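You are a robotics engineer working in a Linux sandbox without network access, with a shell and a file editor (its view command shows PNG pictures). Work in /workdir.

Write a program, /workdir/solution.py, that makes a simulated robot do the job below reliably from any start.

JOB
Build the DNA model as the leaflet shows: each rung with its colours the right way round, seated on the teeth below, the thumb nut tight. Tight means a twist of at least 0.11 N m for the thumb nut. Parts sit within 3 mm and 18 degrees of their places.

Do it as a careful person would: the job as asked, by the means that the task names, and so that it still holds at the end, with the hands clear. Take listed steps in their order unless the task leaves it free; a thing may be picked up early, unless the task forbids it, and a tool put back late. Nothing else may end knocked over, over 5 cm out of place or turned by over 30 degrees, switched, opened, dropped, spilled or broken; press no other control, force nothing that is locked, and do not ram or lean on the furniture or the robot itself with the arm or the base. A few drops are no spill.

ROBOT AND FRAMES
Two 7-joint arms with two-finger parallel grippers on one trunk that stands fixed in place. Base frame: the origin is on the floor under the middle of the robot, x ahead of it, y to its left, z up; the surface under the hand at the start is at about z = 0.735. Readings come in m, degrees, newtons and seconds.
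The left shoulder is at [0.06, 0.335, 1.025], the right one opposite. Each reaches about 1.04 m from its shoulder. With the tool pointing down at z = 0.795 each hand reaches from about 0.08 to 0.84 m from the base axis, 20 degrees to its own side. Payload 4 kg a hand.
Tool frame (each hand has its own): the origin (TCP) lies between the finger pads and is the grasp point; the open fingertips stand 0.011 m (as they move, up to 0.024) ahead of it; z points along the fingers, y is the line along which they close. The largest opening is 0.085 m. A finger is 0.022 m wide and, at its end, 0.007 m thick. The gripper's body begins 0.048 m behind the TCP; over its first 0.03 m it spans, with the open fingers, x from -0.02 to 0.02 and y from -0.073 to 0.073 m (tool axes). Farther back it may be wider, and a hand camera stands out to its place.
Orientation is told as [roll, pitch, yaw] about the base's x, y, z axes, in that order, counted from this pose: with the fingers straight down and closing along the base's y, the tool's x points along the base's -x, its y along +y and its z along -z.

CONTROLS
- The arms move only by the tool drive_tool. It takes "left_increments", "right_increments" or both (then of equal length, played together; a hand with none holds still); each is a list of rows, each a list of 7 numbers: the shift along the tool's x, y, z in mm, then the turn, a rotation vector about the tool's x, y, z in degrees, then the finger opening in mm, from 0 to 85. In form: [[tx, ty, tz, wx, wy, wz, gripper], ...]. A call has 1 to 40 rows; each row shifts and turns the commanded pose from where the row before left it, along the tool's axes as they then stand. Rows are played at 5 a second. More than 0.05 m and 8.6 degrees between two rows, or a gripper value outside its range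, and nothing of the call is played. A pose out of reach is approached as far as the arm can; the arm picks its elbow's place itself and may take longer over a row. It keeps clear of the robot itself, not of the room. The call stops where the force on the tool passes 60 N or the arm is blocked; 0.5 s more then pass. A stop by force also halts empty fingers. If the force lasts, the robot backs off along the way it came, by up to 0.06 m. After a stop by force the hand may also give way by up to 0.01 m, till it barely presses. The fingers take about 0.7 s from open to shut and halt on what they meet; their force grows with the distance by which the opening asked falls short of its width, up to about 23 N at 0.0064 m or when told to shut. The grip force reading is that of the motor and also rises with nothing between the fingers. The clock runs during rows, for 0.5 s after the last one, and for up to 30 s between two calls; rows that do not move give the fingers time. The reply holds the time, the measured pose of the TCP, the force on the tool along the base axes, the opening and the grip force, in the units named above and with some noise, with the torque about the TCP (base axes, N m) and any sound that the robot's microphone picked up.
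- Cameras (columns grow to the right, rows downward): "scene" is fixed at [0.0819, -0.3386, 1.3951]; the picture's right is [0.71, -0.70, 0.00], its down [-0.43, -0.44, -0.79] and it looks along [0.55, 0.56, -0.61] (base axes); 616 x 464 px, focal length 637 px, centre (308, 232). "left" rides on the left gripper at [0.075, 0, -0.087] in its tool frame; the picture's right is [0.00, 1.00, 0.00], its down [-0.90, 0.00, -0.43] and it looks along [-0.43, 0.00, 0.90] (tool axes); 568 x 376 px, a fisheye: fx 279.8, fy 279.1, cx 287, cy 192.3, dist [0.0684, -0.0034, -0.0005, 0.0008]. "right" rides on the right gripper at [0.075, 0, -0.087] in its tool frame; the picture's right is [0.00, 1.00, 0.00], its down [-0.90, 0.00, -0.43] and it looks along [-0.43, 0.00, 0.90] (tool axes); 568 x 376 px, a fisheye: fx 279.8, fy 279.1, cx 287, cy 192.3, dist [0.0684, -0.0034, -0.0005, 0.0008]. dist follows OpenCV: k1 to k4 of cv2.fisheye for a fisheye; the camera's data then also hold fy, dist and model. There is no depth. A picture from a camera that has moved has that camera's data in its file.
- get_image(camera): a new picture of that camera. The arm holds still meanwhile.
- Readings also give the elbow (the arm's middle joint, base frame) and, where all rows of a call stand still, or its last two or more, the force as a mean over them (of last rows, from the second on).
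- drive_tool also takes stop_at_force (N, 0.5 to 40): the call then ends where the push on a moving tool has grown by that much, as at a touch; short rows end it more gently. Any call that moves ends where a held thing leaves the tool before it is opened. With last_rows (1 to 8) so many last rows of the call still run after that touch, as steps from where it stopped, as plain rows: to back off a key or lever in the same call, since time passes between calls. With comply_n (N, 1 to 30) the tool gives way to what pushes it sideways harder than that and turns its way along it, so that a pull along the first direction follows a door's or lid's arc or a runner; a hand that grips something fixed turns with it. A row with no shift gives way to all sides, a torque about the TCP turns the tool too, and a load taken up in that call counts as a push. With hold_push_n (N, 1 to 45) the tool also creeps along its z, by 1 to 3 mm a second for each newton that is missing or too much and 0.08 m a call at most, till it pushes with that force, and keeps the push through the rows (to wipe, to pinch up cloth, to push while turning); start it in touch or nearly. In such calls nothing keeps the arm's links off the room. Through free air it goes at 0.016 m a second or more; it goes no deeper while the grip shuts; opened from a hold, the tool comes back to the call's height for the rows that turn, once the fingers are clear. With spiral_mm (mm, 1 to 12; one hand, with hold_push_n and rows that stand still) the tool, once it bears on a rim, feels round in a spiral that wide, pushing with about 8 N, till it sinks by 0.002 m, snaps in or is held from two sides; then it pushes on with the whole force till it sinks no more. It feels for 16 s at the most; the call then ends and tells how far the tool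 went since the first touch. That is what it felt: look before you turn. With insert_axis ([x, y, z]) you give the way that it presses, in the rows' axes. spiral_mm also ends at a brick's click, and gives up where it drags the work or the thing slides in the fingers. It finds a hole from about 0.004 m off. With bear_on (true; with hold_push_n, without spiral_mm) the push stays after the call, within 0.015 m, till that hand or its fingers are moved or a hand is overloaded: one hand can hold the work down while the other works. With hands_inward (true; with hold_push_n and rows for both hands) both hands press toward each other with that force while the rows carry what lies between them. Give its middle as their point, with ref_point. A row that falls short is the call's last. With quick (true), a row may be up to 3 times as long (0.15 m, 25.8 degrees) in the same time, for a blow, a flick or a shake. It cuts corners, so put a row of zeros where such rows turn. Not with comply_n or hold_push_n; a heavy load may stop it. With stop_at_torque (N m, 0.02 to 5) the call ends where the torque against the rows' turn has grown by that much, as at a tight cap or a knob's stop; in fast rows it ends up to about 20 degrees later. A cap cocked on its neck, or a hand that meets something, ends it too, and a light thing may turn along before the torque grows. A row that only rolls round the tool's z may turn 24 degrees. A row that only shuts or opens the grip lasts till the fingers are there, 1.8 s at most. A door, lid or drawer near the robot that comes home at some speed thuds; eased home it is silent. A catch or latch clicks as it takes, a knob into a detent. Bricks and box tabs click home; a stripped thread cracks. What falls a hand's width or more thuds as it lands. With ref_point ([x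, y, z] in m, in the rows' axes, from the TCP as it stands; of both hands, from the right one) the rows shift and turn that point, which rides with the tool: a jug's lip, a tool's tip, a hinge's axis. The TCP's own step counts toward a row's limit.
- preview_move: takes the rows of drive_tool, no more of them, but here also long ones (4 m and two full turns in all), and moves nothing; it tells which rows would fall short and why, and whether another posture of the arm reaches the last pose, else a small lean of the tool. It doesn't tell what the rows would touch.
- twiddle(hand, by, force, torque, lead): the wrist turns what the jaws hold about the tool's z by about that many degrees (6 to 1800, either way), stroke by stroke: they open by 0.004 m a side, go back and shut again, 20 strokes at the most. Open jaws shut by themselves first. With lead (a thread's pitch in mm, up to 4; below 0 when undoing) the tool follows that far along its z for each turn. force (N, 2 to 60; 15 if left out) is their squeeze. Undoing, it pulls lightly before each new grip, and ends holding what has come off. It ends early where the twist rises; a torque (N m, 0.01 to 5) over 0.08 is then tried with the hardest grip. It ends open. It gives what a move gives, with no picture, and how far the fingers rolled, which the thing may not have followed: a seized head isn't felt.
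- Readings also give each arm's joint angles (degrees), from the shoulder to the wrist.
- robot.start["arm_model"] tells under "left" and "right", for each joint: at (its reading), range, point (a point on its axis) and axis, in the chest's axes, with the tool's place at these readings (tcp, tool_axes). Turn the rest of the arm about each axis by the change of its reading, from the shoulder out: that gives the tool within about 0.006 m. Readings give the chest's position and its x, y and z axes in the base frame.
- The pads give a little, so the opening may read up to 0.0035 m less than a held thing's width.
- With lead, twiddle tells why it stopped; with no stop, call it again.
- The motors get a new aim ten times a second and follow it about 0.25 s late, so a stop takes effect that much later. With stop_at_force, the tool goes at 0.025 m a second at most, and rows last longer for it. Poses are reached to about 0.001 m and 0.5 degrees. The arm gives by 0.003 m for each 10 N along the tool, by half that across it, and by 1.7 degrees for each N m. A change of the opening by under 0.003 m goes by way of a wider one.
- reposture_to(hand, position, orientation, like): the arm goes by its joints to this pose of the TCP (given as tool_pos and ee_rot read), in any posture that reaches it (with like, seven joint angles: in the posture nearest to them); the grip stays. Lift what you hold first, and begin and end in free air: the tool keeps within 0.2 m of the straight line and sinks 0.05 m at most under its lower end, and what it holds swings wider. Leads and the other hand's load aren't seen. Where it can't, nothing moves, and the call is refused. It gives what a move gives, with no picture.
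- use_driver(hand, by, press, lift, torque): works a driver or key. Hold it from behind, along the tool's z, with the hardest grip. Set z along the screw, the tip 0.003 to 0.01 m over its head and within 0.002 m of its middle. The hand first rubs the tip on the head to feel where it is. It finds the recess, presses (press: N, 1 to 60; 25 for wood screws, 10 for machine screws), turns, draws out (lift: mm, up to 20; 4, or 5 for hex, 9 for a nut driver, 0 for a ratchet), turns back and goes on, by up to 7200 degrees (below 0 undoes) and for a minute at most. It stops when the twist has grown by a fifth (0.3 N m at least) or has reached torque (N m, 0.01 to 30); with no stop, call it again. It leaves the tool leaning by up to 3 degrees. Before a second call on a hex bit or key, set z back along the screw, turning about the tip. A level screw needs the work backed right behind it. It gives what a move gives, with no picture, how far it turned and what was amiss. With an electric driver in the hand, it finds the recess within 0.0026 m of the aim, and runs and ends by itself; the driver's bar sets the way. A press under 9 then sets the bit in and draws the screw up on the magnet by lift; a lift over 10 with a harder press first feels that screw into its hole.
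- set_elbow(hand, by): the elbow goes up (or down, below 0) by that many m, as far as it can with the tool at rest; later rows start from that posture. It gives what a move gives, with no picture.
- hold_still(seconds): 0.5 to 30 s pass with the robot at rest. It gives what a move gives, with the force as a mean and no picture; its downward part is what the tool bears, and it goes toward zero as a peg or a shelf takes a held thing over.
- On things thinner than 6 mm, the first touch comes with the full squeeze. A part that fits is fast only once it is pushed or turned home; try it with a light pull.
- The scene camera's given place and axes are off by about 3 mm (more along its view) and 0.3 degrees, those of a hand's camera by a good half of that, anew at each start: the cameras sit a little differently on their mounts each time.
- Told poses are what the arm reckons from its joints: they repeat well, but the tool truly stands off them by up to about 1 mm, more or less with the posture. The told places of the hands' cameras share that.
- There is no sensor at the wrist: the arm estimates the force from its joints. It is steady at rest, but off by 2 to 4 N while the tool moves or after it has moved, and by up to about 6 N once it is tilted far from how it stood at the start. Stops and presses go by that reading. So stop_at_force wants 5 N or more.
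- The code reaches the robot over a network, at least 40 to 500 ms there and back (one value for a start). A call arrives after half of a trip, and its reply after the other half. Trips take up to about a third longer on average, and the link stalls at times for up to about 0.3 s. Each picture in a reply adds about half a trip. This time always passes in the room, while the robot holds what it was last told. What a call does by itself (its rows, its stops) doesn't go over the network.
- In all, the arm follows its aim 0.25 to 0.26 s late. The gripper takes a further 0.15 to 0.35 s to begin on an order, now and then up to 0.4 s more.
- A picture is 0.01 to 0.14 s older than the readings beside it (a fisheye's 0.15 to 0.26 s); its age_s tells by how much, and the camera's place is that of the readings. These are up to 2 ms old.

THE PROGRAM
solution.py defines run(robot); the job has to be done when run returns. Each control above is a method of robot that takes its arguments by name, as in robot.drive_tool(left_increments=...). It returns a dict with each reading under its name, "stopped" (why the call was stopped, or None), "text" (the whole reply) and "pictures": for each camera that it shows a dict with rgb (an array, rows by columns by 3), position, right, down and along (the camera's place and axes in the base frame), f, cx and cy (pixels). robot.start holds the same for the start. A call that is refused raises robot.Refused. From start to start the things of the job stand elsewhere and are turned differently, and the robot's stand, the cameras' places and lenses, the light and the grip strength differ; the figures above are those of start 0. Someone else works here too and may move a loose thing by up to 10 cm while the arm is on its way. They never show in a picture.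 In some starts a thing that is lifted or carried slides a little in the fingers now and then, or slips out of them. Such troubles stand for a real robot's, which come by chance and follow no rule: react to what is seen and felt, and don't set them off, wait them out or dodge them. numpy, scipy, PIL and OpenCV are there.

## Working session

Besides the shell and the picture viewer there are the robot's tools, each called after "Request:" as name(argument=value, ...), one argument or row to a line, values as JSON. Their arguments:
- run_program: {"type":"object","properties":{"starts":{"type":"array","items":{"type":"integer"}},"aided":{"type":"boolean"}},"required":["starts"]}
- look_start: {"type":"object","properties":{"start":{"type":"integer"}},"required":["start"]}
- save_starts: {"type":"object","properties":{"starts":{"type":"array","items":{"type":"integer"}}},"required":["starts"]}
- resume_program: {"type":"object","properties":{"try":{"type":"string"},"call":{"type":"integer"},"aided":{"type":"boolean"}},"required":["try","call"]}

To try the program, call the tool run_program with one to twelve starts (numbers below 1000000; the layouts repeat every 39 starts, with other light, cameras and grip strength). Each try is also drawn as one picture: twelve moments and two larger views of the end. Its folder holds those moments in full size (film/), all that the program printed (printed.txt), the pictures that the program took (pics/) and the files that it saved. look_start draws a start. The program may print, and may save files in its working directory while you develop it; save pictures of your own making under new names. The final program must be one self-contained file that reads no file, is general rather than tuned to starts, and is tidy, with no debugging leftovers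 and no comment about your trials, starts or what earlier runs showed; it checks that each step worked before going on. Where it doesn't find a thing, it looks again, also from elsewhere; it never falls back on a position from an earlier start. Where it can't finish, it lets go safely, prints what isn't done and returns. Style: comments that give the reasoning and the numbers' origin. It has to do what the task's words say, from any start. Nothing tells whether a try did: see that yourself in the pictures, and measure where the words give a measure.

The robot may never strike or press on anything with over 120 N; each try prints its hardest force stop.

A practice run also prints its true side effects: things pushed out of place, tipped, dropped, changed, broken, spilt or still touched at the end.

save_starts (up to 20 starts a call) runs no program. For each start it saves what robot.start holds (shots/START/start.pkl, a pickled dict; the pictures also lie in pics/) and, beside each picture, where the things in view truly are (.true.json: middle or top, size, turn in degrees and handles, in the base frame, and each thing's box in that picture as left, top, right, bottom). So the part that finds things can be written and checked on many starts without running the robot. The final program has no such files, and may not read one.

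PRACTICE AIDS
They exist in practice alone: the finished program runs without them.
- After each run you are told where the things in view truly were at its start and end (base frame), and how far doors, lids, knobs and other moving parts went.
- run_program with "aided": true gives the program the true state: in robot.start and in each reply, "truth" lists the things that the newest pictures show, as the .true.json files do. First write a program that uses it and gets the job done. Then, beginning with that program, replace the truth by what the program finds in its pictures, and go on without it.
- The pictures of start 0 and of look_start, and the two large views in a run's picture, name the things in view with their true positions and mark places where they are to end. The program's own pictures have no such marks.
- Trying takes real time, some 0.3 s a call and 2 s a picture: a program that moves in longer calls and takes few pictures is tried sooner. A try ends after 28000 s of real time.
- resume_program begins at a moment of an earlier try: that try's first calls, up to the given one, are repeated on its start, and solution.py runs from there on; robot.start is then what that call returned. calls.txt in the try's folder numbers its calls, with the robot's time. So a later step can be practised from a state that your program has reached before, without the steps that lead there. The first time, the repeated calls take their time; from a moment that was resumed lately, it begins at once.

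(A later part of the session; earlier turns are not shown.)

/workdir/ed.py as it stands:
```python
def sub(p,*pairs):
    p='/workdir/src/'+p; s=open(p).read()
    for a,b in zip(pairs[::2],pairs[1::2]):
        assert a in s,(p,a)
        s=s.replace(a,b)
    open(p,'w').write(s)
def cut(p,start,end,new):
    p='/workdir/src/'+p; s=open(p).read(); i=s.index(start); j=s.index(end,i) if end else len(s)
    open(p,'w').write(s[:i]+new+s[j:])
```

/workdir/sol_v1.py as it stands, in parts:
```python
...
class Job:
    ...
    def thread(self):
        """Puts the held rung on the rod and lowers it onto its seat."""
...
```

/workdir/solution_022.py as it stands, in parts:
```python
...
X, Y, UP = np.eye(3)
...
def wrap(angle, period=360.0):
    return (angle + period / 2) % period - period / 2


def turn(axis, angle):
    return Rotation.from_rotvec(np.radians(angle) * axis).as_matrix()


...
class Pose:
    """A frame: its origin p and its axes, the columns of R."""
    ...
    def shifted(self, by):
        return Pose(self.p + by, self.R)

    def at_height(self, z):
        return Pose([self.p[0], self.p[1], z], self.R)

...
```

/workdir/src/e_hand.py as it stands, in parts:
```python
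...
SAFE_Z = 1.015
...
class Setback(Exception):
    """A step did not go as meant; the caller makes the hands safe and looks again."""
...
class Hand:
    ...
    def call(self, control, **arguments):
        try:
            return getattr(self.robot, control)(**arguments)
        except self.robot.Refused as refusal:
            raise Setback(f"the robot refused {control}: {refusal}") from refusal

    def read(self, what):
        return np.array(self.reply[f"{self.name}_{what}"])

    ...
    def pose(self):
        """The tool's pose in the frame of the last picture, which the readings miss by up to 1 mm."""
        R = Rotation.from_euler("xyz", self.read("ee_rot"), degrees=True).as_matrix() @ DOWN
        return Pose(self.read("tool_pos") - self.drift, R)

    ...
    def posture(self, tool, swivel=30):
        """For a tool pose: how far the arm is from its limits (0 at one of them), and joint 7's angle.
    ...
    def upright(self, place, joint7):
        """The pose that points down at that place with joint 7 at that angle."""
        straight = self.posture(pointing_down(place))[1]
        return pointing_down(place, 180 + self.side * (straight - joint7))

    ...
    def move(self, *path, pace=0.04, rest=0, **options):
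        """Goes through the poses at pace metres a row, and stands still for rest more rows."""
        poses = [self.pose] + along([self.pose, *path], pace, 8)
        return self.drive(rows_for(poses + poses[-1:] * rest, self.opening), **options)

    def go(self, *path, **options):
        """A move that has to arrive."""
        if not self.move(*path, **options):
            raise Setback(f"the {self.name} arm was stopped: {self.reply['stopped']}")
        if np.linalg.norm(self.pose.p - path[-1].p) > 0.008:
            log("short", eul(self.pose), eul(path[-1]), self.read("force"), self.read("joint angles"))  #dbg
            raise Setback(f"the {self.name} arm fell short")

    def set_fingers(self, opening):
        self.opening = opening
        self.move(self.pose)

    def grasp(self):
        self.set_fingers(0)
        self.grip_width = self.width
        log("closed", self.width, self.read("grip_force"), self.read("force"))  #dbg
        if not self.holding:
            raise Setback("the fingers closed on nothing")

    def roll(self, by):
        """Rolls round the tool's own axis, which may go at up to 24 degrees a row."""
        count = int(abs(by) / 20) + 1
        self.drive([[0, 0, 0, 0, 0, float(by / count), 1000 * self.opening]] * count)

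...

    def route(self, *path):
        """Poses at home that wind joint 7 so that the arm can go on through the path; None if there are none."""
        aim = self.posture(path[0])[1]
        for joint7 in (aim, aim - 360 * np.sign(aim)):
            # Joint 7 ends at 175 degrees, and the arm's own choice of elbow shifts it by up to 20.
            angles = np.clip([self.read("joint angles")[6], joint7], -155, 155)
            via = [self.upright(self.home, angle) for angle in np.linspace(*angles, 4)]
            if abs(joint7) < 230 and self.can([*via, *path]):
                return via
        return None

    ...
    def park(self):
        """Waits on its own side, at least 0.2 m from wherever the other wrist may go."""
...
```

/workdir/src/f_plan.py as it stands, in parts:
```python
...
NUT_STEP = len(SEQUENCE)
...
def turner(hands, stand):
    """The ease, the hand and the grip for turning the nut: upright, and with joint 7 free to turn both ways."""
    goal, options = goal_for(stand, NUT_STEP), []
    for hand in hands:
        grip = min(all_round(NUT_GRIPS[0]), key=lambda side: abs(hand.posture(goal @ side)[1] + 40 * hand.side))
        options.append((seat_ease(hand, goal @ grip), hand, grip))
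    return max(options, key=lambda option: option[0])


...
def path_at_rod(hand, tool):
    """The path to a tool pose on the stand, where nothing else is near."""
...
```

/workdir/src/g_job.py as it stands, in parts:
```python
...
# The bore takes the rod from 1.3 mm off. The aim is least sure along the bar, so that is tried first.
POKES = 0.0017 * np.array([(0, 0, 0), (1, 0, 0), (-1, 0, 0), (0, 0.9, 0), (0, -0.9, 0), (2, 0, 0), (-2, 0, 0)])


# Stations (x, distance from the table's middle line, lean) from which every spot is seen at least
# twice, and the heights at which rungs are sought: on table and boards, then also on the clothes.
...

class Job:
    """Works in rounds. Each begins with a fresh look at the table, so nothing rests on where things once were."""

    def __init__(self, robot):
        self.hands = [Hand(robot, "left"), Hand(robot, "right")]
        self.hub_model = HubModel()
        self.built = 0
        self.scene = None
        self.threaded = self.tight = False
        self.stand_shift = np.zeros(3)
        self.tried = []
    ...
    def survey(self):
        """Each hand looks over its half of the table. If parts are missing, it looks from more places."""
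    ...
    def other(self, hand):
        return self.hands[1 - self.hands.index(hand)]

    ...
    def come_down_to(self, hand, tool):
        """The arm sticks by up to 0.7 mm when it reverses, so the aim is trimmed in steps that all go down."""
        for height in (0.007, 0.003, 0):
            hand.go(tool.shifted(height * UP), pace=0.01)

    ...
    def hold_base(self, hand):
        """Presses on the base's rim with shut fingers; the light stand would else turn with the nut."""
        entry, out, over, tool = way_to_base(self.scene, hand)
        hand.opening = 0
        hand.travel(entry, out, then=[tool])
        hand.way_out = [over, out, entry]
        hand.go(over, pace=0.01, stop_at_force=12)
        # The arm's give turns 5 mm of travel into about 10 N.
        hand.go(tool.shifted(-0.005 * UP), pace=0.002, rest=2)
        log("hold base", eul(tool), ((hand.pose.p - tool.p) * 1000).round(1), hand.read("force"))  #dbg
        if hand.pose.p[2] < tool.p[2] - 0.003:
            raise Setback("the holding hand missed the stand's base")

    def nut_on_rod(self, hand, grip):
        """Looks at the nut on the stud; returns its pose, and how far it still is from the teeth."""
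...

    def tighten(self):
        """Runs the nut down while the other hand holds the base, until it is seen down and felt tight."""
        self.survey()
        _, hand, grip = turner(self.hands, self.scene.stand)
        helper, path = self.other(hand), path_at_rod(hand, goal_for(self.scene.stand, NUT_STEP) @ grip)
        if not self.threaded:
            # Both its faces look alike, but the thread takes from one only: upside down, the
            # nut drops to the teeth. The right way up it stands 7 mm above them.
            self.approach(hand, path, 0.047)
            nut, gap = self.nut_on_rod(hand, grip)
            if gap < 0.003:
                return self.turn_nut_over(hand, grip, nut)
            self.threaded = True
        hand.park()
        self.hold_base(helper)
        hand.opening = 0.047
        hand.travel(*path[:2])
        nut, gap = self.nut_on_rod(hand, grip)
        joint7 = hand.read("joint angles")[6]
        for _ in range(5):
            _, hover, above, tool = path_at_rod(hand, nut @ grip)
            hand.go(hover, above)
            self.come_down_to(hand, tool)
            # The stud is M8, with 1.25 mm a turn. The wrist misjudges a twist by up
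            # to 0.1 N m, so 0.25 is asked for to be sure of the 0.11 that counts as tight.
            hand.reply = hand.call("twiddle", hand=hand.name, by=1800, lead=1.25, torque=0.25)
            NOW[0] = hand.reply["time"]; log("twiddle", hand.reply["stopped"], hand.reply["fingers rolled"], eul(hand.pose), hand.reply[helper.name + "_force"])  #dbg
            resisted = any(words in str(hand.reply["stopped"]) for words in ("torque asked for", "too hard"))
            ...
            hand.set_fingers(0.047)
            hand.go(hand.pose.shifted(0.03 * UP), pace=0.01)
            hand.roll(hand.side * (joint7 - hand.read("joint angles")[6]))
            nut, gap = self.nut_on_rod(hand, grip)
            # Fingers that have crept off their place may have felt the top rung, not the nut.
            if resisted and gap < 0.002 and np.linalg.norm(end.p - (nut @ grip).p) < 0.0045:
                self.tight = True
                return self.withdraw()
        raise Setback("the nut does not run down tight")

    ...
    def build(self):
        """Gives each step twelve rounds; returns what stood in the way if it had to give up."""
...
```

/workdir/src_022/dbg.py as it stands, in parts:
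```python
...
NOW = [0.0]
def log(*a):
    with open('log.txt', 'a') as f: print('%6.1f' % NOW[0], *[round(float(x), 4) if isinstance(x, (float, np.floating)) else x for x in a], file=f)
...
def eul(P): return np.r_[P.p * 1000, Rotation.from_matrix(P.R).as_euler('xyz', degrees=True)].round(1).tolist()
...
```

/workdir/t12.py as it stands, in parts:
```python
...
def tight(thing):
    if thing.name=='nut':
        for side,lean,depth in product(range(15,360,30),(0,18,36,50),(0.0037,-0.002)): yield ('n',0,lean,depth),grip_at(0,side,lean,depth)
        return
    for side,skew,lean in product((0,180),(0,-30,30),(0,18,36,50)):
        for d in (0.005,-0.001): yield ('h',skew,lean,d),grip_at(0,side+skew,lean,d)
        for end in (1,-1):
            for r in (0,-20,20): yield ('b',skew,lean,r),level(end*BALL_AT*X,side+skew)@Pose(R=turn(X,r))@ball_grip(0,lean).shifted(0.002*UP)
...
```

```bash
cd /workdir && for d in $(grep -l twiddle runs/0{0,1}*/calls.txt | xargs -n1 dirname | head -12); do echo "== $d $(grep -c twiddle $d/calls.txt)"; done; for d in runs/01[345]_*; do echo == $d; cat $d/printed.txt $d/log.txt 2>/dev/null | grep -v "^$" | cut -c1-250 | tail -22; done 2>/dev/null | head -150
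```

```text
== runs/008_start78 3
== runs/015_start11 8
== runs/016_start23 3
== runs/016_start36 3
== runs/018_start14 3
== runs/018_start17 3
== runs/018_start19 3
== runs/018_start2 3
== runs/018_start20 3
== runs/018_start21 3
== runs/018_start22 3
== runs/018_start26 3
== runs/013_start1
right_wrist_torque: [-0.02, 0.11, 0.08]
right_gripper_width: 0.0256
right_grip_force: 0.1
right_joint angles: [-98.0, 36.5, -111.6, 112.0, 33.8, 84.3, 158.2]
right_elbow: [0.0121, -0.571, 1.3659]
left joints allow a turn about the tool's z of: [100.0, -350.0]
chest position: [-0.0009, 0.0001, 1.0
time: 631.8
left_tool_pos: [0.6384, 0.1354, 0.9339]
left_ee_rot: [0.4, -36.3, 20.9]
left_force: [0.2, 1.9, 3.1]
left_mean force: [-2.23, 3.67, 11.37]
left_wrist_torque: [0.05, 0.06, 0.13]
left_gripper_width: 0.0218
left_grip_force: 39.9
left_joint angles: [6.2, 42.1, -44.3, 92.2, 74.9, 61.2, 77.2]
left_elbow: [0.338, 0.307, 1.34]
right_tool_pos: [0.3002, -0.4486, 1.0294]
right_ee_rot: [0.0, 0.0, 0.2]
right_force: [0.1, 0.3, 1.4]
right_mean force: [0.54, 0.22, 0.86]
right_wrist_torque: [-0.07, 0.
== runs/014_start11
right joints allow a turn about the tool's z of: [320.0, -80.0]
chest position: [-0.0001, 0.0, 1.0249]
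chest axes: [[1.0, 0.0, 0.0], [0.0, 1.0, 0.0], [0.0, 0.0, 1.0]]
stopped in row 3 (right hand): the torque grew by the amount asked; the commanded pose is now the measured one
1699.6 [('helix', [0.39, 0.145, 0.842], 125.0), ('green', [0.39, 0.146, 0.926], 89.0), ('thumb', [0.39, 0.145, 0.947], -163.0)]
1701.1 opened [390.6, 144.5, 953.9, 179.9, 1.4, 178.6] [0.7 1.2 0.3] [-0.17 -0.01  0.07]
1707.6 stopped right stopped in row 3 (right hand): the torque grew by the amount asked; the commanded pose is now the measured one [390.9, 144.6, 954.0, -179.9, 1.7, -175.9] [1.1 0.3 0.6]
1707.6 stroke False [390.9, 144.6, 954.0, -179.9, 1.7, -175.9] [1.1 0.3 0.6] [-0.19  0.07  0.12] [ 34.7  48.2 -48.1  64.1  35.8  80.6 106.4] 0.0297
1707.6 ]
right_force: [1.1, 0.3, 0.6]
right_wrist_torque: [-0.19, 0.07, 0.12]
right_gripper_width: 0.0297
right_grip_force: 19.4
right_joint angles: [34.7, 48.2, -48.1, 64.1, 35.8, 80.6, 106.4]
right_elbow: [0.3191, -0.16, 1.309]
right joints allow a turn about the tool's z of: [330.0, -80.0]
chest position: [-0.0001, 0.0, 1.0249]
chest axes: [[1.0, 0.0, 0.0], [0.0, 1.0, 0.0], [0.0, 0.0, 1.0]]
stopped in row 3 (right hand): the torque grew by the amount asked; the commanded pose is now the measured one
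1707.6 [('helix', [0.39, 0.145, 0.842], 125.0), ('green', [0.39, 0.146, 0.926], 84.0), ('thumb', [0.39, 0.145, 0.947], 161.0)]
1709.1 opened [391.2, 144.7, 954.0, -179.9, 1.7, -175.9] [ 0.6  0.2 -0.2] [-0.15 -0.01  0.03]
1716.3 SETBACK nut
== runs/015_start11
2035.0 hold base [405.3, 77.4, 777.0, 180.0, 54.0, -80.0] [-0.  -0.3 -0.1] [ 1.5 -2.2  6.6]
2046.3 rod 34 [393.4, 146.8, 733.9, -0.0, -0.2, 136.8] 0.74 [394.  146.2 947.2] 0.86
2046.3 nut 34 [393.7, 146.2, 942.8, -0.0, 0.0, 0.0] 0.92 gap 1.3 [('helix', [0.394, 0.145, 0.842], 130.0), ('green', [0.394, 0.145, 0.926], 120.0), ('thumb', [0.394, 0.145, 0.943], -173.0)]
2069.0 twiddle 0.2 the twist at the wrist rose to the torque asked for | ['fingers rolled: 184.0', 'strokes: 3', 'stopped: the twist at the wrist rose to the torque asked for'] [393.2, 146.0, 963.4, -179.9, -0.1, -163.5] [-0.44 -0.03 -0.06] [2.2, -2.
2077.7 rod 36 [393.6, 146.9, 733.3, -0.1, -0.2, 136.5] 0.73 [394.  146.1 946.8] 0.87
2077.7 nut 36 [393.9, 146.2, 942.1, 0.0, -0.0, 0.0] 0.92 gap 1.0 [('helix', [0.394, 0.145, 0.842], 130.0), ('green', [0.394, 0.145, 0.926], 120.0), ('thumb', [0.394, 0.145, 0.943], 4.0)]
2095.3 twiddle 0.2 the twist at the wrist rose to the torque asked for | ['fingers rolled: 2.0', 'strokes: 2', 'stopped: the twist at the wrist rose to the torque asked for'] [392.9, 146.1, 962.8, 180.0, -0.2, -42.0] [-0.33  0.34 -0.03] [2.4, -2.1, 7
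2101.2 rod 38 [393.4, 146.8, 733.4, -0.1, -0.2, 136.5] 0.74 [393.9 145.9 947. ] 0.88
2101.2 nut 38 [393.9, 145.9, 942.4, 0.0, 0.0, 0.0] 0.93 gap 1.2 [('helix', [0.394, 0.145, 0.842], 130.0), ('green', [0.394, 0.145, 0.926], 120.0), ('thumb', [0.394, 0.145, 0.943], 4.0)]
2118.8 twiddle 0.2 the twist at the wrist rose to the torque asked for | ['fingers rolled: 2.0', 'strokes: 2', 'stopped: the twist at the wrist rose to the torque asked for'] [392.9, 146.0, 963.1, 179.9, -0.1, -42.5] [-0.48  0.12 -0.05] [3.4, -0.6, 6
2124.7 rod 40 [393.6, 146.7, 733.5, -0.1, -0.2, 136.6] 0.73 [394.  146.  947.1] 0.87
2124.7 nut 40 [394.0, 146.0, 942.4, 0.0, -0.0, -0.0] 0.94 gap 1.0 [('helix', [0.394, 0.145, 0.842], 130.0), ('green', [0.394, 0.145, 0.926], 120.0), ('thumb', [0.394, 0.145, 0.943], 4.0)]
2141.9 twiddle 0.2 the twist at the wrist rose to the torque asked for | ['fingers rolled: 2.0', 'strokes: 2', 'stopped: the twist at the wrist rose to the torque asked for'] [392.8, 146.3, 963.0, -179.7, -0.1, -41.9] [-0.33  0.05  0.01] [3.3, -1.0, 
2147.6 rod 42 [393.3, 146.7, 733.3, -0.1, -0.2, 136.5] 0.73 [393.7 145.8 946.8] 0.87
2147.6 nut 42 [393.7, 145.9, 942.1, 0.0, -0.0, 0.0] 0.93 gap 1.0 [('helix', [0.394, 0.145, 0.842], 130.0), ('green', [0.394, 0.145, 0.926], 120.0), ('thumb', [0.394, 0.145, 0.943], 4.0)]
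2164.7 twiddle 0.3 the twist at the wrist rose to the torque asked for | ['fingers rolled: 2.0', 'strokes: 2', 'stopped: the twist at the wrist rose to the torque asked for'] [392.7, 146.3, 962.9, -179.9, -0.1, -42.5] [-0.44  0.15  0.11] [2.1, -0.4, 
2170.5 rod 44 [393.5, 146.7, 733.2, -0.1, -0.2, 136.4] 0.75 [393.8 146.  946.7] 0.89
2170.5 nut 44 [393.8, 146.1, 941.8, 0.0, -0.0, -0.0] 0.92 gap 0.8 [('helix', [0.394, 0.145, 0.842], 130.0), ('green', [0.394, 0.145, 0.926], 120.0), ('thumb', [0.394, 0.145, 0.943], 4.0)]
2209.7 twiddle 0.45 it turns too hard, or the strokes slip, at about 0.40 N m | ['fingers rolled: 227.0', 'strokes: 4', 'stopped: it turns too hard, or the strokes slip, at about 0.40 N m'] [393.7, 146.2, 965.0, -179.6, 0.0, -116.5] [-0.22  0.12 -0.0
2217.4 rod 46 [393.6, 146.8, 733.0, -0.1, -0.2, 136.2] 0.73 [393.9 146.1 946.6] 0.86
2217.4 nut 46 [393.9, 146.1, 941.7, 0.0, 0.0, -0.0] 0.95 gap 0.9 [('helix', [0.394, 0.145, 0.842], 129.0), ('green', [0.394, 0.145, 0.926], 120.0), ('thumb', [0.394, 0.145, 0.943], 5.0)]
2240.7 SETBACK nutxargs: dirname: terminated by signal 13
```

```bash
cd /workdir && cut -c1-220 runs/008_start78/printed.txt | tail -25; cat src/xnut.py; grep -n "def roll" -A5 src/e_hand.py; grep -n "roll(" src/*.py
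```

```text
_model_parts = model_parts
def model_parts(built): return _model_parts(0)
class Enough(Exception): pass
def nut_truth(): return [(t['centre'], t['tilt']) for t in TRUTH[0] or [] if 'nut' in t['name']]
def run(robot):
    rng = np.random.default_rng(int(np.asarray(robot.start['pictures']['scene']['rgb']).sum()))
    job = Job(robot); job.built = NUT_STEP
    state = dict(looks=0, sets=0)
    look, set_nut = job.nut_on_rod, job.set_nut
    def f_look(hand, grip):
        nut, gap = look(hand, grip); state['looks'] += 1
        log('LOOK', state['looks'], nut_truth())
        if state['looks'] > 1: raise Enough
        return nut, 0
    def f_set():
        state['sets'] += 1
        log('SET', state, nut_truth())
        if nut_truth() and nut_truth()[0][1] > 90:
            _, hand, thing, grip, path = job.load
            g = min(NUT_GRIPS, key=lambda g: abs(g.R[2, 2] - grip.R[2, 2]))
            job.load = Way(0, hand, thing._replace(roll=180), g, path)
            takers = job.takers(); job.hand_over(takers); job.set_down(takers)
        else: set_nut()
    job.nut_on_rod, job.set_nut = f_look, f_set
    try: log('BUILD', job.build())
    except Enough: pass
    job.withdraw()
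    hand = job.hands[int(rng.integers(2))]
    like = [[27.8, 8.1, 79.9, 106.9, 171.8, -71.9, -9.8], [-98, 40, -108, 108, -143, -87, 0]][int(rng.integers(2))]
    log('FLIP', hand.name, hand.read('joint angles'), like)
    rest = hand.pose
    for pose in [hand.in_line()] * 2 + [rest]:
        try: hand.reposture(pose, like)
        except Setback as e: log('REFUSED', e)
    hand.parked = False; log('UNFLIP'); hand.park(); log('END', hand.read('joint angles'), eul(hand.pose))
183:    def roll(self, by):
184-        """Rolls round the tool's own axis, which may go at up to 24 degrees a row."""
185-        count = int(abs(by) / 20) + 1
186-        self.drive([[0, 0, 0, 0, 0, float(by / count), 1000 * self.opening]] * count)
187-
188-    def leave(self):
src/a_geom.py:140:    ends = np.roll(starts, -1, 0)
src/d_scene.py:175:    def roll(self, views, rung):
src/e_hand.py:183:    def roll(self, by):
src/g_job.py:83:        thing = thing._replace(roll=self.hub_model.roll(views, thing))
src/g_job.py:481:            hand.roll(hand.side * (joint7 - hand.read("joint angles")[6]))
```

```bash
cd /workdir && ls runs/008_start78; cut -c1-260 runs/008_start78/log.txt | tail -25; tail -12 runs/008_start78/calls.txt
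```

```text
calls.txt
film
film.png
log.txt
look001.pkl
look002.pkl
look003.pkl
look004.pkl
pics
printed.txt
solution.py
STOP stopped in row 6 (left hand): the force on the tool changed by as much as was asked; the commanded pose now lies on the row's line, as far along as the tool got
left err mm [ 0.  -0.1  8.5] deg 0.1 t 39.4 F [-0.9, 0.2, 3.0] w 0.03 j [-3.2, 41.1, -38.6, 68.6, 24.9, 78.3, 146.8]
    ['time: 39.4', 'left_tool_pos: [0.588, 0.1789, 0.9735]', 'left_ee_rot: [0.1, 0.0, -0.1]', 'left_force: [-0.9, 0.2, 3.0]', 'left_wrist_torque: [0.07, -0.12, 0.06]', 'left_gripper_width: 0.03', 'left_grip_force: 21.4', "left joints allow a turn about the too
   TRUTH [('helix', [0.588, 0.179, 0.842], 9.0, 0), ('thumb', [0.589, 0.178, 0.954], -95.0, 1)]
    ['time: 100.8', 'left_tool_pos: [0.5878, 0.1782, 0.9724]', 'left_ee_rot: [0.9, 0.1, -20.3]', 'left_force: [-0.5, 0.6, -0.3]', 'left_mean force: [-0.57, 0.92, -0.03]', 'left_wrist_torque: [0.0, -0.07, 0.13]', 'left_gripper_width: 0.0448', 'left_grip_force: 
   TRUTH [('helix', [0.588, 0.178, 0.842], 7.0, 0), ('thumb', [0.588, 0.178, 0.948], -119.0, 0)]
    ['time: 161.3', 'left_tool_pos: [0.5893, 0.1808, 0.9703]', 'left_ee_rot: [0.6, -0.2, -20.4]', 'left_force: [-0.2, 0.3, 0.7]', 'left_mean force: [-0.28, -0.05, 0.55]', 'left_wrist_torque: [0.05, -0.09, 0.27]', 'left_gripper_width: 0.0444', 'left_grip_force:
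   TRUTH [('helix', [0.589, 0.181, 0.842], 3.0, 0), ('thumb', [0.589, 0.181, 0.945], -124.0, 0)]
    ['time: 230.4', 'left_tool_pos: [0.5889, 0.1805, 0.969]', 'left_ee_rot: [-0.6, -0.8, 50.3]', 'left_force: [0.5, -2.0, 0.1]', 'left_mean force: [0.5, -1.8, 0.63]', 'left_wrist_torque: [0.3, 0.1, 0.19]', 'left_gripper_width: 0.0444', 'left_grip_force: 0.0', 
   TRUTH [('helix', [0.589, 0.18, 0.842], -8.0, 0), ('thumb', [0.589, 0.18, 0.943], -114.0, 0)]
left err mm [-0.1 -0.6  0.3] deg 0.1 t 233.3 F [-2.1, -1.0, 2.1] w 0.0848 j [1.6, 36.5, -29.3, 62.4, 17.6, 84.1, 102.2]
left err mm [ 0.   0.4 -0.9] deg 0.4 t 235.7 F [1.1, -0.1, 0.1] w 0.0848 j [-11.0, 23.7, -45.6, 93.4, 17.7, 70.3, 141.4]
left err mm [ 0.6 -0.7  0.2] deg 0.2 t 238.6 F [-0.9, -1.8, 1.4] w 0.04 j [9.7, 32.4, -25.7, 130.0, 113.2, 31.8, 44.3]
left err mm [0.2 0.2 0.1] deg 0.2 t 241.1 F [-0.9, -2.7, 2.3] w 0.04 j [7.2, 43.4, -23.9, 121.6, 121.2, 32.7, 43.2]
    ['time: 242.8', 'left_tool_pos: [0.5713, 0.1796, 0.7934]', 'left_ee_rot: [0.2, -35.2, -0.1]', 'left_force: [-1.5, 0.4, 3.4]', 'left_mean force: [-1.13, 0.06, 2.86]', 'left_wrist_torque: [0.1, 0.06, 0.26]', 'left_gripper_width: 0.008', 'left_grip_force: 22.
    ['time: 244.7', 'left_tool_pos: [0.5713, 0.1796, 0.7934]', 'left_ee_rot: [0.2, -35.2, -0.1]', 'left_force: [-1.7, 0.9, 2.8]', 'left_mean force: [-1.74, 0.79, 2.72]', 'left_wrist_torque: [0.08, 0.09, 0.36]', 'left_gripper_width: 0.008', 'left_grip_force: 21
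left err mm [-0.   0.4  0.9] deg 0.2 t 246.5 F [-2.3, -0.5, 5.2] w 0.008 j [7.4, 41.4, -23.3, 121.4, 118.5, 30.6, 45.5]
    ['time: 248.4', 'left_tool_pos: [0.5712, 0.1794, 0.8039]', 'left_ee_rot: [-0.3, -34.9, 0.2]', 'left_force: [0.5, -0.7, 5.4]', 'left_mean force: [0.29, -0.96, 5.38]', 'left_wrist_torque: [0.19, 0.31, 0.01]', 'left_gripper_width: 0.008', 'left_grip_force: 21
   TRUTH [('helix', [0.589, 0.179, 0.842], -8.0, 0), ('thumb', [0.589, 0.179, 0.943], -114.0, 0)]
left err mm [ 2.3  0.7 -0.6] deg 0.2 t 251.9 F [1.4, 0.0, 1.6] w 0.008 j [9.7, 40.1, -30.7, 137.2, 124.4, 43.8, 28.8]
STOP stopped in row 3 (left hand): the force on the tool changed by as much as was asked; the commanded pose now lies on the row's line, as far along as the tool got
left err mm [ 2.1  0.6 11.3] deg 0.4 t 253.5 F [3.2, 1.5, 1.9] w 0.008 j [10.1, 40.2, -30.7, 137.2, 124.1, 44.2, 28.7]
    ['time: 253.5', 'left_tool_pos: [0.4733, 0.1796, 0.8023]', 'left_ee_rot: [-0.1, -35.1, 0.4]', 'left_force: [3.2, 1.5, 1.9]', 'left_wrist_torque: [-0.14, 0.1, 0.26]', 'left_gripper_width: 0.008', 'left_grip_force: 21.9', "left joints allow a turn about the 
left err mm [15.9  0.3 -7.6] deg 0.2 t 257.2 F [0.9, -0.9, 3.0] w 0.0508 j [-3.2, 48.9, -67.4, 145.1, 107.2, 71.1, 35.7]
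   TRUTH [('helix', [0.491, 0.179, 0.842], -10.0, 0), ('thumb', [0.491, 0.179, 0.943], -116.0, 0)]
32 238.6 s drive_tool
33 241.1 s drive_tool
34 242.8 s drive_tool
35 244.7 s hold_still
36 246.5 s drive_tool
37 248.4 s hold_still
38 248.8 s get_image
39 251.9 s drive_tool
40 253.5 s drive_tool
41 255.2 s drive_tool
42 257.2 s drive_tool
43 257.6 s get_image
```

```bash
cd /workdir
cat > /tmp/p.py <<'E'
from ed import *
cut('e_hand.py','    def roll(self, by):','    def route(self','''    def twist(self):
        """The torque on the tool about the upright. One reading scatters by 0.07 N m, so six are averaged."""
        readings = []
        for _ in range(6):
            self.reply = self.call("hold_still", seconds=0.5)
            readings.append(self.read("wrist_torque")[2])
        log("twist", round(np.mean(readings), 3), np.array(readings).tolist())  #dbg
        return np.mean(readings)

    def leave(self):
        """Goes back up to the safe height, by the way it came down if there is one."""
        path = [pose for pose in self.way_out if pose.p[2] > self.pose.p[2] - 0.003] or [self.pose.at_height(SAFE_Z)]
        # The first step is a call of its own, so that any push is off before the rest is reckoned.
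        if self.pose.p[2] < SAFE_Z - 0.005 and not (self.move(path[0]) and self.move(*path)):
            raise Setback(f"the {self.name} arm was stopped on its way up: {self.reply['stopped']}")
        self.way_out = []

''')
sub('f_plan.py','abs(hand.posture(goal @ side)[1] + 40 * hand.side))','abs(hand.posture(goal @ side)[1]))')
sub('g_job.py','''        # The arm's give turns 5 mm of travel into about 10 N.
        hand.go(tool.shifted(-0.005 * UP), pace=0.002, rest=2)
''','''        hand.go(tool.shifted(-0.002 * UP), pace=0.002)
        # 20 N on the rim holds about twice the twist at which the pads slip on the nut.
        hand.move(hand.pose, rest=6, hold_push_n=20, bear_on=True, insert_axis=(-UP @ tool.R).tolist())
''')
cut('g_job.py','    def tighten(self):','        self.survey()\n        _, hand, grip = turner','''    def turn_nut(self, hand, tool):
        """Gives the nut up to six strokes; tells whether it has come to be tight."""
        _, hover, above, _ = path_at_rod(hand, tool)
        hand.go(hover, above)
        self.come_down_to(hand, tool)
        start = tool @ Pose(R=turn(UP, -STROKE / 2))
        for _ in range(6):
            hand.go(start)
            hand.grasp()
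            # The pads slip on the seated nut at about 0.3 N m, which spares the thread. A long slip
            # would walk the nut out of them, so the stroke ends as soon as the twist rises.
            hand.move(start @ screwed(STROKE), stop_at_torque=0.18)
            # A stop takes the strain off the wrist; 6 degrees more put it on again.
            hand.move(hand.pose @ screwed(6))
            held = hand.twist()
            turned = wrap(start.heading - hand.pose.heading)
            log("stroke", round(turned), eul(hand.pose), hand.width, hand.read("force"), hand.read("joint angles")[6], hand.reply[self.other(hand).name + "_force"])  #dbg
            hand.set_fingers(0.047)
            # Taking off the reading with open fingers removes its bias; two such means differ by 0.04 N m.
            if held - hand.twist() > TIGHT + 0.07:
                return True
            start = start.shifted(-LEAD * turned / 360 * UP)
        return False

    def tighten(self):
        """Runs the nut down while the other hand holds the base, until it is seen down and felt tight."""
''')
cut('g_job.py','        joint7 = hand.read("joint angles")[6]\n        for _ in range(5):','        raise Setback("the nut does not run down tight")','''        # The nut has six turns to go: fifteen full strokes.
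        for _ in range(6):
            resisted = self.turn_nut(hand, nut @ grip)
            hand.go((nut @ grip).at_height(hand.pose.p[2]), (nut @ grip).shifted(0.03 * UP), pace=0.01)
            nut, gap = self.nut_on_rod(hand, grip)
            if resisted and gap < 0.002:
                self.tight = True
                return self.withdraw()
''')
sub('g_job.py','''

class Job:''','''
# The twist that counts as tight, in N m; the lead of the M8 stud; a stroke that keeps joint 7 well within its range.
TIGHT, LEAD, STROKE = 0.11, 0.00125, 140


def screwed(angle):
    """The step of a tool that turns the nut clockwise by that much and follows it down the thread."""
    return Pose(LEAD * angle / 360 * UP, turn(UP, angle))


class Job:''')
sub('g_job.py','''(2, 0, 0), (-2, 0, 0)])


# Stations''','''(2, 0, 0), (-2, 0, 0)])

# Stations''')
E
PYTHONPATH=. python /tmp/p.py && sed -n 1,30p src/g_job.py && sed -n '/def hold_base/,/# ------.* rounds/p' src/g_job.py
cat > src/xtight.py <<'E'
_model_parts = model_parts
def model_parts(built): return _model_parts(0)
def run(robot):
    job = Job(robot); job.built = NUT_STEP
    withdraw, turn_nut, last = job.withdraw, job.turn_nut, {}
    def f_turn(hand, tool):
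        last.update(hand=hand, tool=tool); return turn_nut(hand, tool)
    def f_withdraw():
        if job.tight and 'again' not in last:
            last['again'] = 1; hand = last['hand']; grip = turner(job.hands, job.scene.stand)[2]
            nut, gap = job.nut_on_rod(hand, grip); log('AGAIN', turn_nut(hand, nut @ grip))
            hand.go((nut @ grip).at_height(hand.pose.p[2]), (nut @ grip).shifted(0.03 * UP), pace=0.01)
            job.nut_on_rod(hand, grip)
            hand.park(); helper = job.other(hand); z = helper.pose.p[2]
            helper.move(helper.way_out[0]); log('LET GO', round(1000 * (helper.pose.p[2] - z), 1), helper.read('force'))
        withdraw()
    job.turn_nut, job.withdraw = f_turn, f_withdraw
    advance, n = job.advance, [0]
    class Enough(Exception): pass
    def f_advance():
        n[0] += job.threaded
        if n[0] > 1 or NOW[0] > 900: raise Enough
        advance()
    job.advance = f_advance
    try: log('BUILD', job.build(), job.tight)
    except Enough: log('ENOUGH')
    job.withdraw()
E
python mk.py src/xtight.py
```

```text
# ---------------------------------------------------------------- the job

# The bore takes the rod from 1.3 mm off. The aim is least sure along the bar, so that is tried first.
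POKES = 0.0017 * np.array([(0, 0, 0), (1, 0, 0), (-1, 0, 0), (0, 0.9, 0), (0, -0.9, 0), (2, 0, 0), (-2, 0, 0)])

# Stations (x, distance from the table's middle line, lean) from which every spot is seen at least
# twice, and the heights at which rungs are sought: on table and boards, then also on the clothes.
SURVEYS = ((((0.4, 0.1, 0), (0.34, 0.36, 0), (0.58, 0.27, 10)), (0.753,)),
           (((0.3, 0.15, 0), (0.52, 0.05, 15), (0.56, 0.45, 20)), (0.753, 0.778)))

# The twist that counts as tight, in N m; the lead of the M8 stud; a stroke that keeps joint 7 well within its range.
TIGHT, LEAD, STROKE = 0.11, 0.00125, 140


def screwed(angle):
    """The step of a tool that turns the nut clockwise by that much and follows it down the thread."""
    return Pose(LEAD * angle / 360 * UP, turn(UP, angle))


class Job:
    """Works in rounds. Each begins with a fresh look at the table, so nothing rests on where things once were."""

    def __init__(self, robot):
        self.hands = [Hand(robot, "left"), Hand(robot, "right")]
        self.hub_model = HubModel()
        self.built = 0
        self.scene = None
        self.threaded = self.tight = False
    def hold_base(self, hand):
        """Presses on the base's rim with shut fingers; the light stand would else turn with the nut."""
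        entry, out, over, tool = way_to_base(self.scene, hand)
        hand.opening = 0
        hand.travel(entry, out, then=[tool])
        hand.way_out = [over, out, entry]
        hand.go(over, pace=0.01, stop_at_force=12)
        hand.go(tool.shifted(-0.002 * UP), pace=0.002)
        # 20 N on the rim holds about twice the twist at which the pads slip on the nut.
        hand.move(hand.pose, rest=6, hold_push_n=20, bear_on=True, insert_axis=(-UP @ tool.R).tolist())
        log("hold base", eul(tool), ((hand.pose.p - tool.p) * 1000).round(1), hand.read("force"))  #dbg
        if hand.pose.p[2] < tool.p[2] - 0.003:
            raise Setback("the holding hand missed the stand's base")

    def nut_on_rod(self, hand, grip):
        """Looks at the nut on the stud; returns its pose, and how far it still is from the teeth."""
        goal = goal_for(self.scene.stand, NUT_STEP)
        views = hand.look_twice(path_at_rod(hand, goal @ grip)[1])
        pose, found = fit(views, NUT_PARTS, goal.shifted(0.004 * UP), (0.002, 0.002, 0.005, 1, 1, 0))
        if found < 0.5:
            self.on_rod = self.threaded = False
            raise Setback("the nut is not on the rod")
        for view in views:
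            view.hide(placed(NUT_PARTS, pose))
        gap = pose.p[2] - goal_for(self.find_rod(views), NUT_STEP).p[2]
        log("nut", COUNT[0], eul(pose), round(found, 2), "gap", round(gap * 1000, 1), [(t["name"][:5], t["centre"], t["yaw"]) for t in TRUTH[0] or [] if t["centre"][2] > 0.92 or "stand" in t["name"]])  #dbg
        return level(pose.p), gap

    def turn_nut(self, hand, tool):
        """Gives the nut up to six strokes; tells whether it has come to be tight."""
        _, hover, above, _ = path_at_rod(hand, tool)
        hand.go(hover, above)
        self.come_down_to(hand, tool)
        start = tool @ Pose(R=turn(UP, -STROKE / 2))
        for _ in range(6):
            hand.go(start)
            hand.grasp()
            # The pads slip on the seated nut at about 0.3 N m, which spares the thread. A long slip
            # would walk the nut out of them, so the stroke ends as soon as the twist rises.
            hand.move(start @ screwed(STROKE), stop_at_torque=0.18)
            # A stop takes the strain off the wrist; 6 degrees more put it on again.
            hand.move(hand.pose @ screwed(6))
            held = hand.twist()
            turned = wrap(start.heading - hand.pose.heading)
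            log("stroke", round(turned), eul(hand.pose), hand.width, hand.read("force"), hand.read("joint angles")[6], hand.reply[self.other(hand).name + "_force"])  #dbg
            hand.set_fingers(0.047)
            # Taking off the reading with open fingers removes its bias; two such means differ by 0.04 N m.
            if held - hand.twist() > TIGHT + 0.07:
                return True
            start = start.shifted(-LEAD * turned / 360 * UP)
        return False

    def tighten(self):
        """Runs the nut down while the other hand holds the base, until it is seen down and felt tight."""
        self.survey()
        _, hand, grip = turner(self.hands, self.scene.stand)
        helper, path = self.other(hand), path_at_rod(hand, goal_for(self.scene.stand, NUT_STEP) @ grip)
        if not self.threaded:
            # Both its faces look alike, but the thread takes from one only: upside down, the
            # nut drops to the teeth. The right way up it stands 7 mm above them.
            self.approach(hand, path, 0.047)
            nut, gap = self.nut_on_rod(hand, grip)
            if gap < 0.003:
                return self.turn_nut_over(hand, grip, nut)
            self.threaded = True
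        hand.park()
        self.hold_base(helper)
        hand.opening = 0.047
        hand.travel(*path[:2])
        nut, gap = self.nut_on_rod(hand, grip)
        # The nut has six turns to go: fifteen full strokes.
        for _ in range(6):
            resisted = self.turn_nut(hand, nut @ grip)
            hand.go((nut @ grip).at_height(hand.pose.p[2]), (nut @ grip).shifted(0.03 * UP), pace=0.01)
            nut, gap = self.nut_on_rod(hand, grip)
            if resisted and gap < 0.002:
                self.tight = True
                return self.withdraw()
        raise Setback("the nut does not run down tight")

    # ------------------------------------------------------------ rounds
1989 lines
```

```bash
cd /workdir && ls && cat mk.py && cat src/xtight.py && wc -l src/*.py
```

```text
chk.py
col.py
dev.py
ds.py
ed.py
hb.py
kin.py
leaf.py
leaf2.py
lib0.py
loc.py
mk.py
mkres.py
pics
probe.py
probe2.py
probe4.py
runs
shots
sol_v1.py
solution.py
solution_022.py
src
src_016
src_017
src_018
src_020
src_022
src_pre_tidy
st1.py
start0
t1.py
t10.py
t11.py
t12.py
t13.py
t14.py
t15.py
t2.py
t3.py
t4.py
t5.py
t6.py
t7.py
t8.py
t9.py
truth.py
v
vis.py
import glob,sys,re
src=''.join(open(f).read() for f in sorted(glob.glob('/workdir/src/[a-z]_*.py')))
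if 'final' in sys.argv:
    src=''.join(l for l in src.splitlines(True) if '#dbg' not in l)
else:
    src+=open('/workdir/src/dbg.py').read()
    for a in sys.argv[1:]: src+='\n'+open(a).read()
open('/workdir/solution.py','w').write(src)
compile(src,'s','exec'); print(len(src.splitlines()),'lines')
_model_parts = model_parts
def model_parts(built): return _model_parts(0)
def run(robot):
    job = Job(robot); job.built = NUT_STEP
    withdraw, turn_nut, last = job.withdraw, job.turn_nut, {}
    def f_turn(hand, tool):
        last.update(hand=hand, tool=tool); return turn_nut(hand, tool)
    def f_withdraw():
        if job.tight and 'again' not in last:
            last['again'] = 1; hand = last['hand']; grip = turner(job.hands, job.scene.stand)[2]
            nut, gap = job.nut_on_rod(hand, grip); log('AGAIN', turn_nut(hand, nut @ grip))
            hand.go((nut @ grip).at_height(hand.pose.p[2]), (nut @ grip).shifted(0.03 * UP), pace=0.01)
            job.nut_on_rod(hand, grip)
            hand.park(); helper = job.other(hand); z = helper.pose.p[2]
            helper.move(helper.way_out[0]); log('LET GO', round(1000 * (helper.pose.p[2] - z), 1), helper.read('force'))
        withdraw()
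    job.turn_nut, job.withdraw = f_turn, f_withdraw
    advance, n = job.advance, [0]
    class Enough(Exception): pass
    def f_advance():
        n[0] += job.threaded
        if n[0] > 1 or NOW[0] > 900: raise Enough
        advance()
    job.advance = f_advance
    try: log('BUILD', job.build(), job.tight)
    except Enough: log('ENOUGH')
    job.withdraw()
   168 src/a_geom.py
   131 src/b_models.py
   138 src/c_view.py
    81 src/collect1.py
   317 src/d_scene.py
    22 src/dbg.py
   285 src/e_hand.py
   290 src/f_plan.py
   610 src/g_job.py
    18 src/v0.py
    35 src/xfault.py
    34 src/xflip.py
    35 src/xnut.py
    23 src/xprev.py
     5 src/xres.py
    27 src/xtight.py
  2219 total
```

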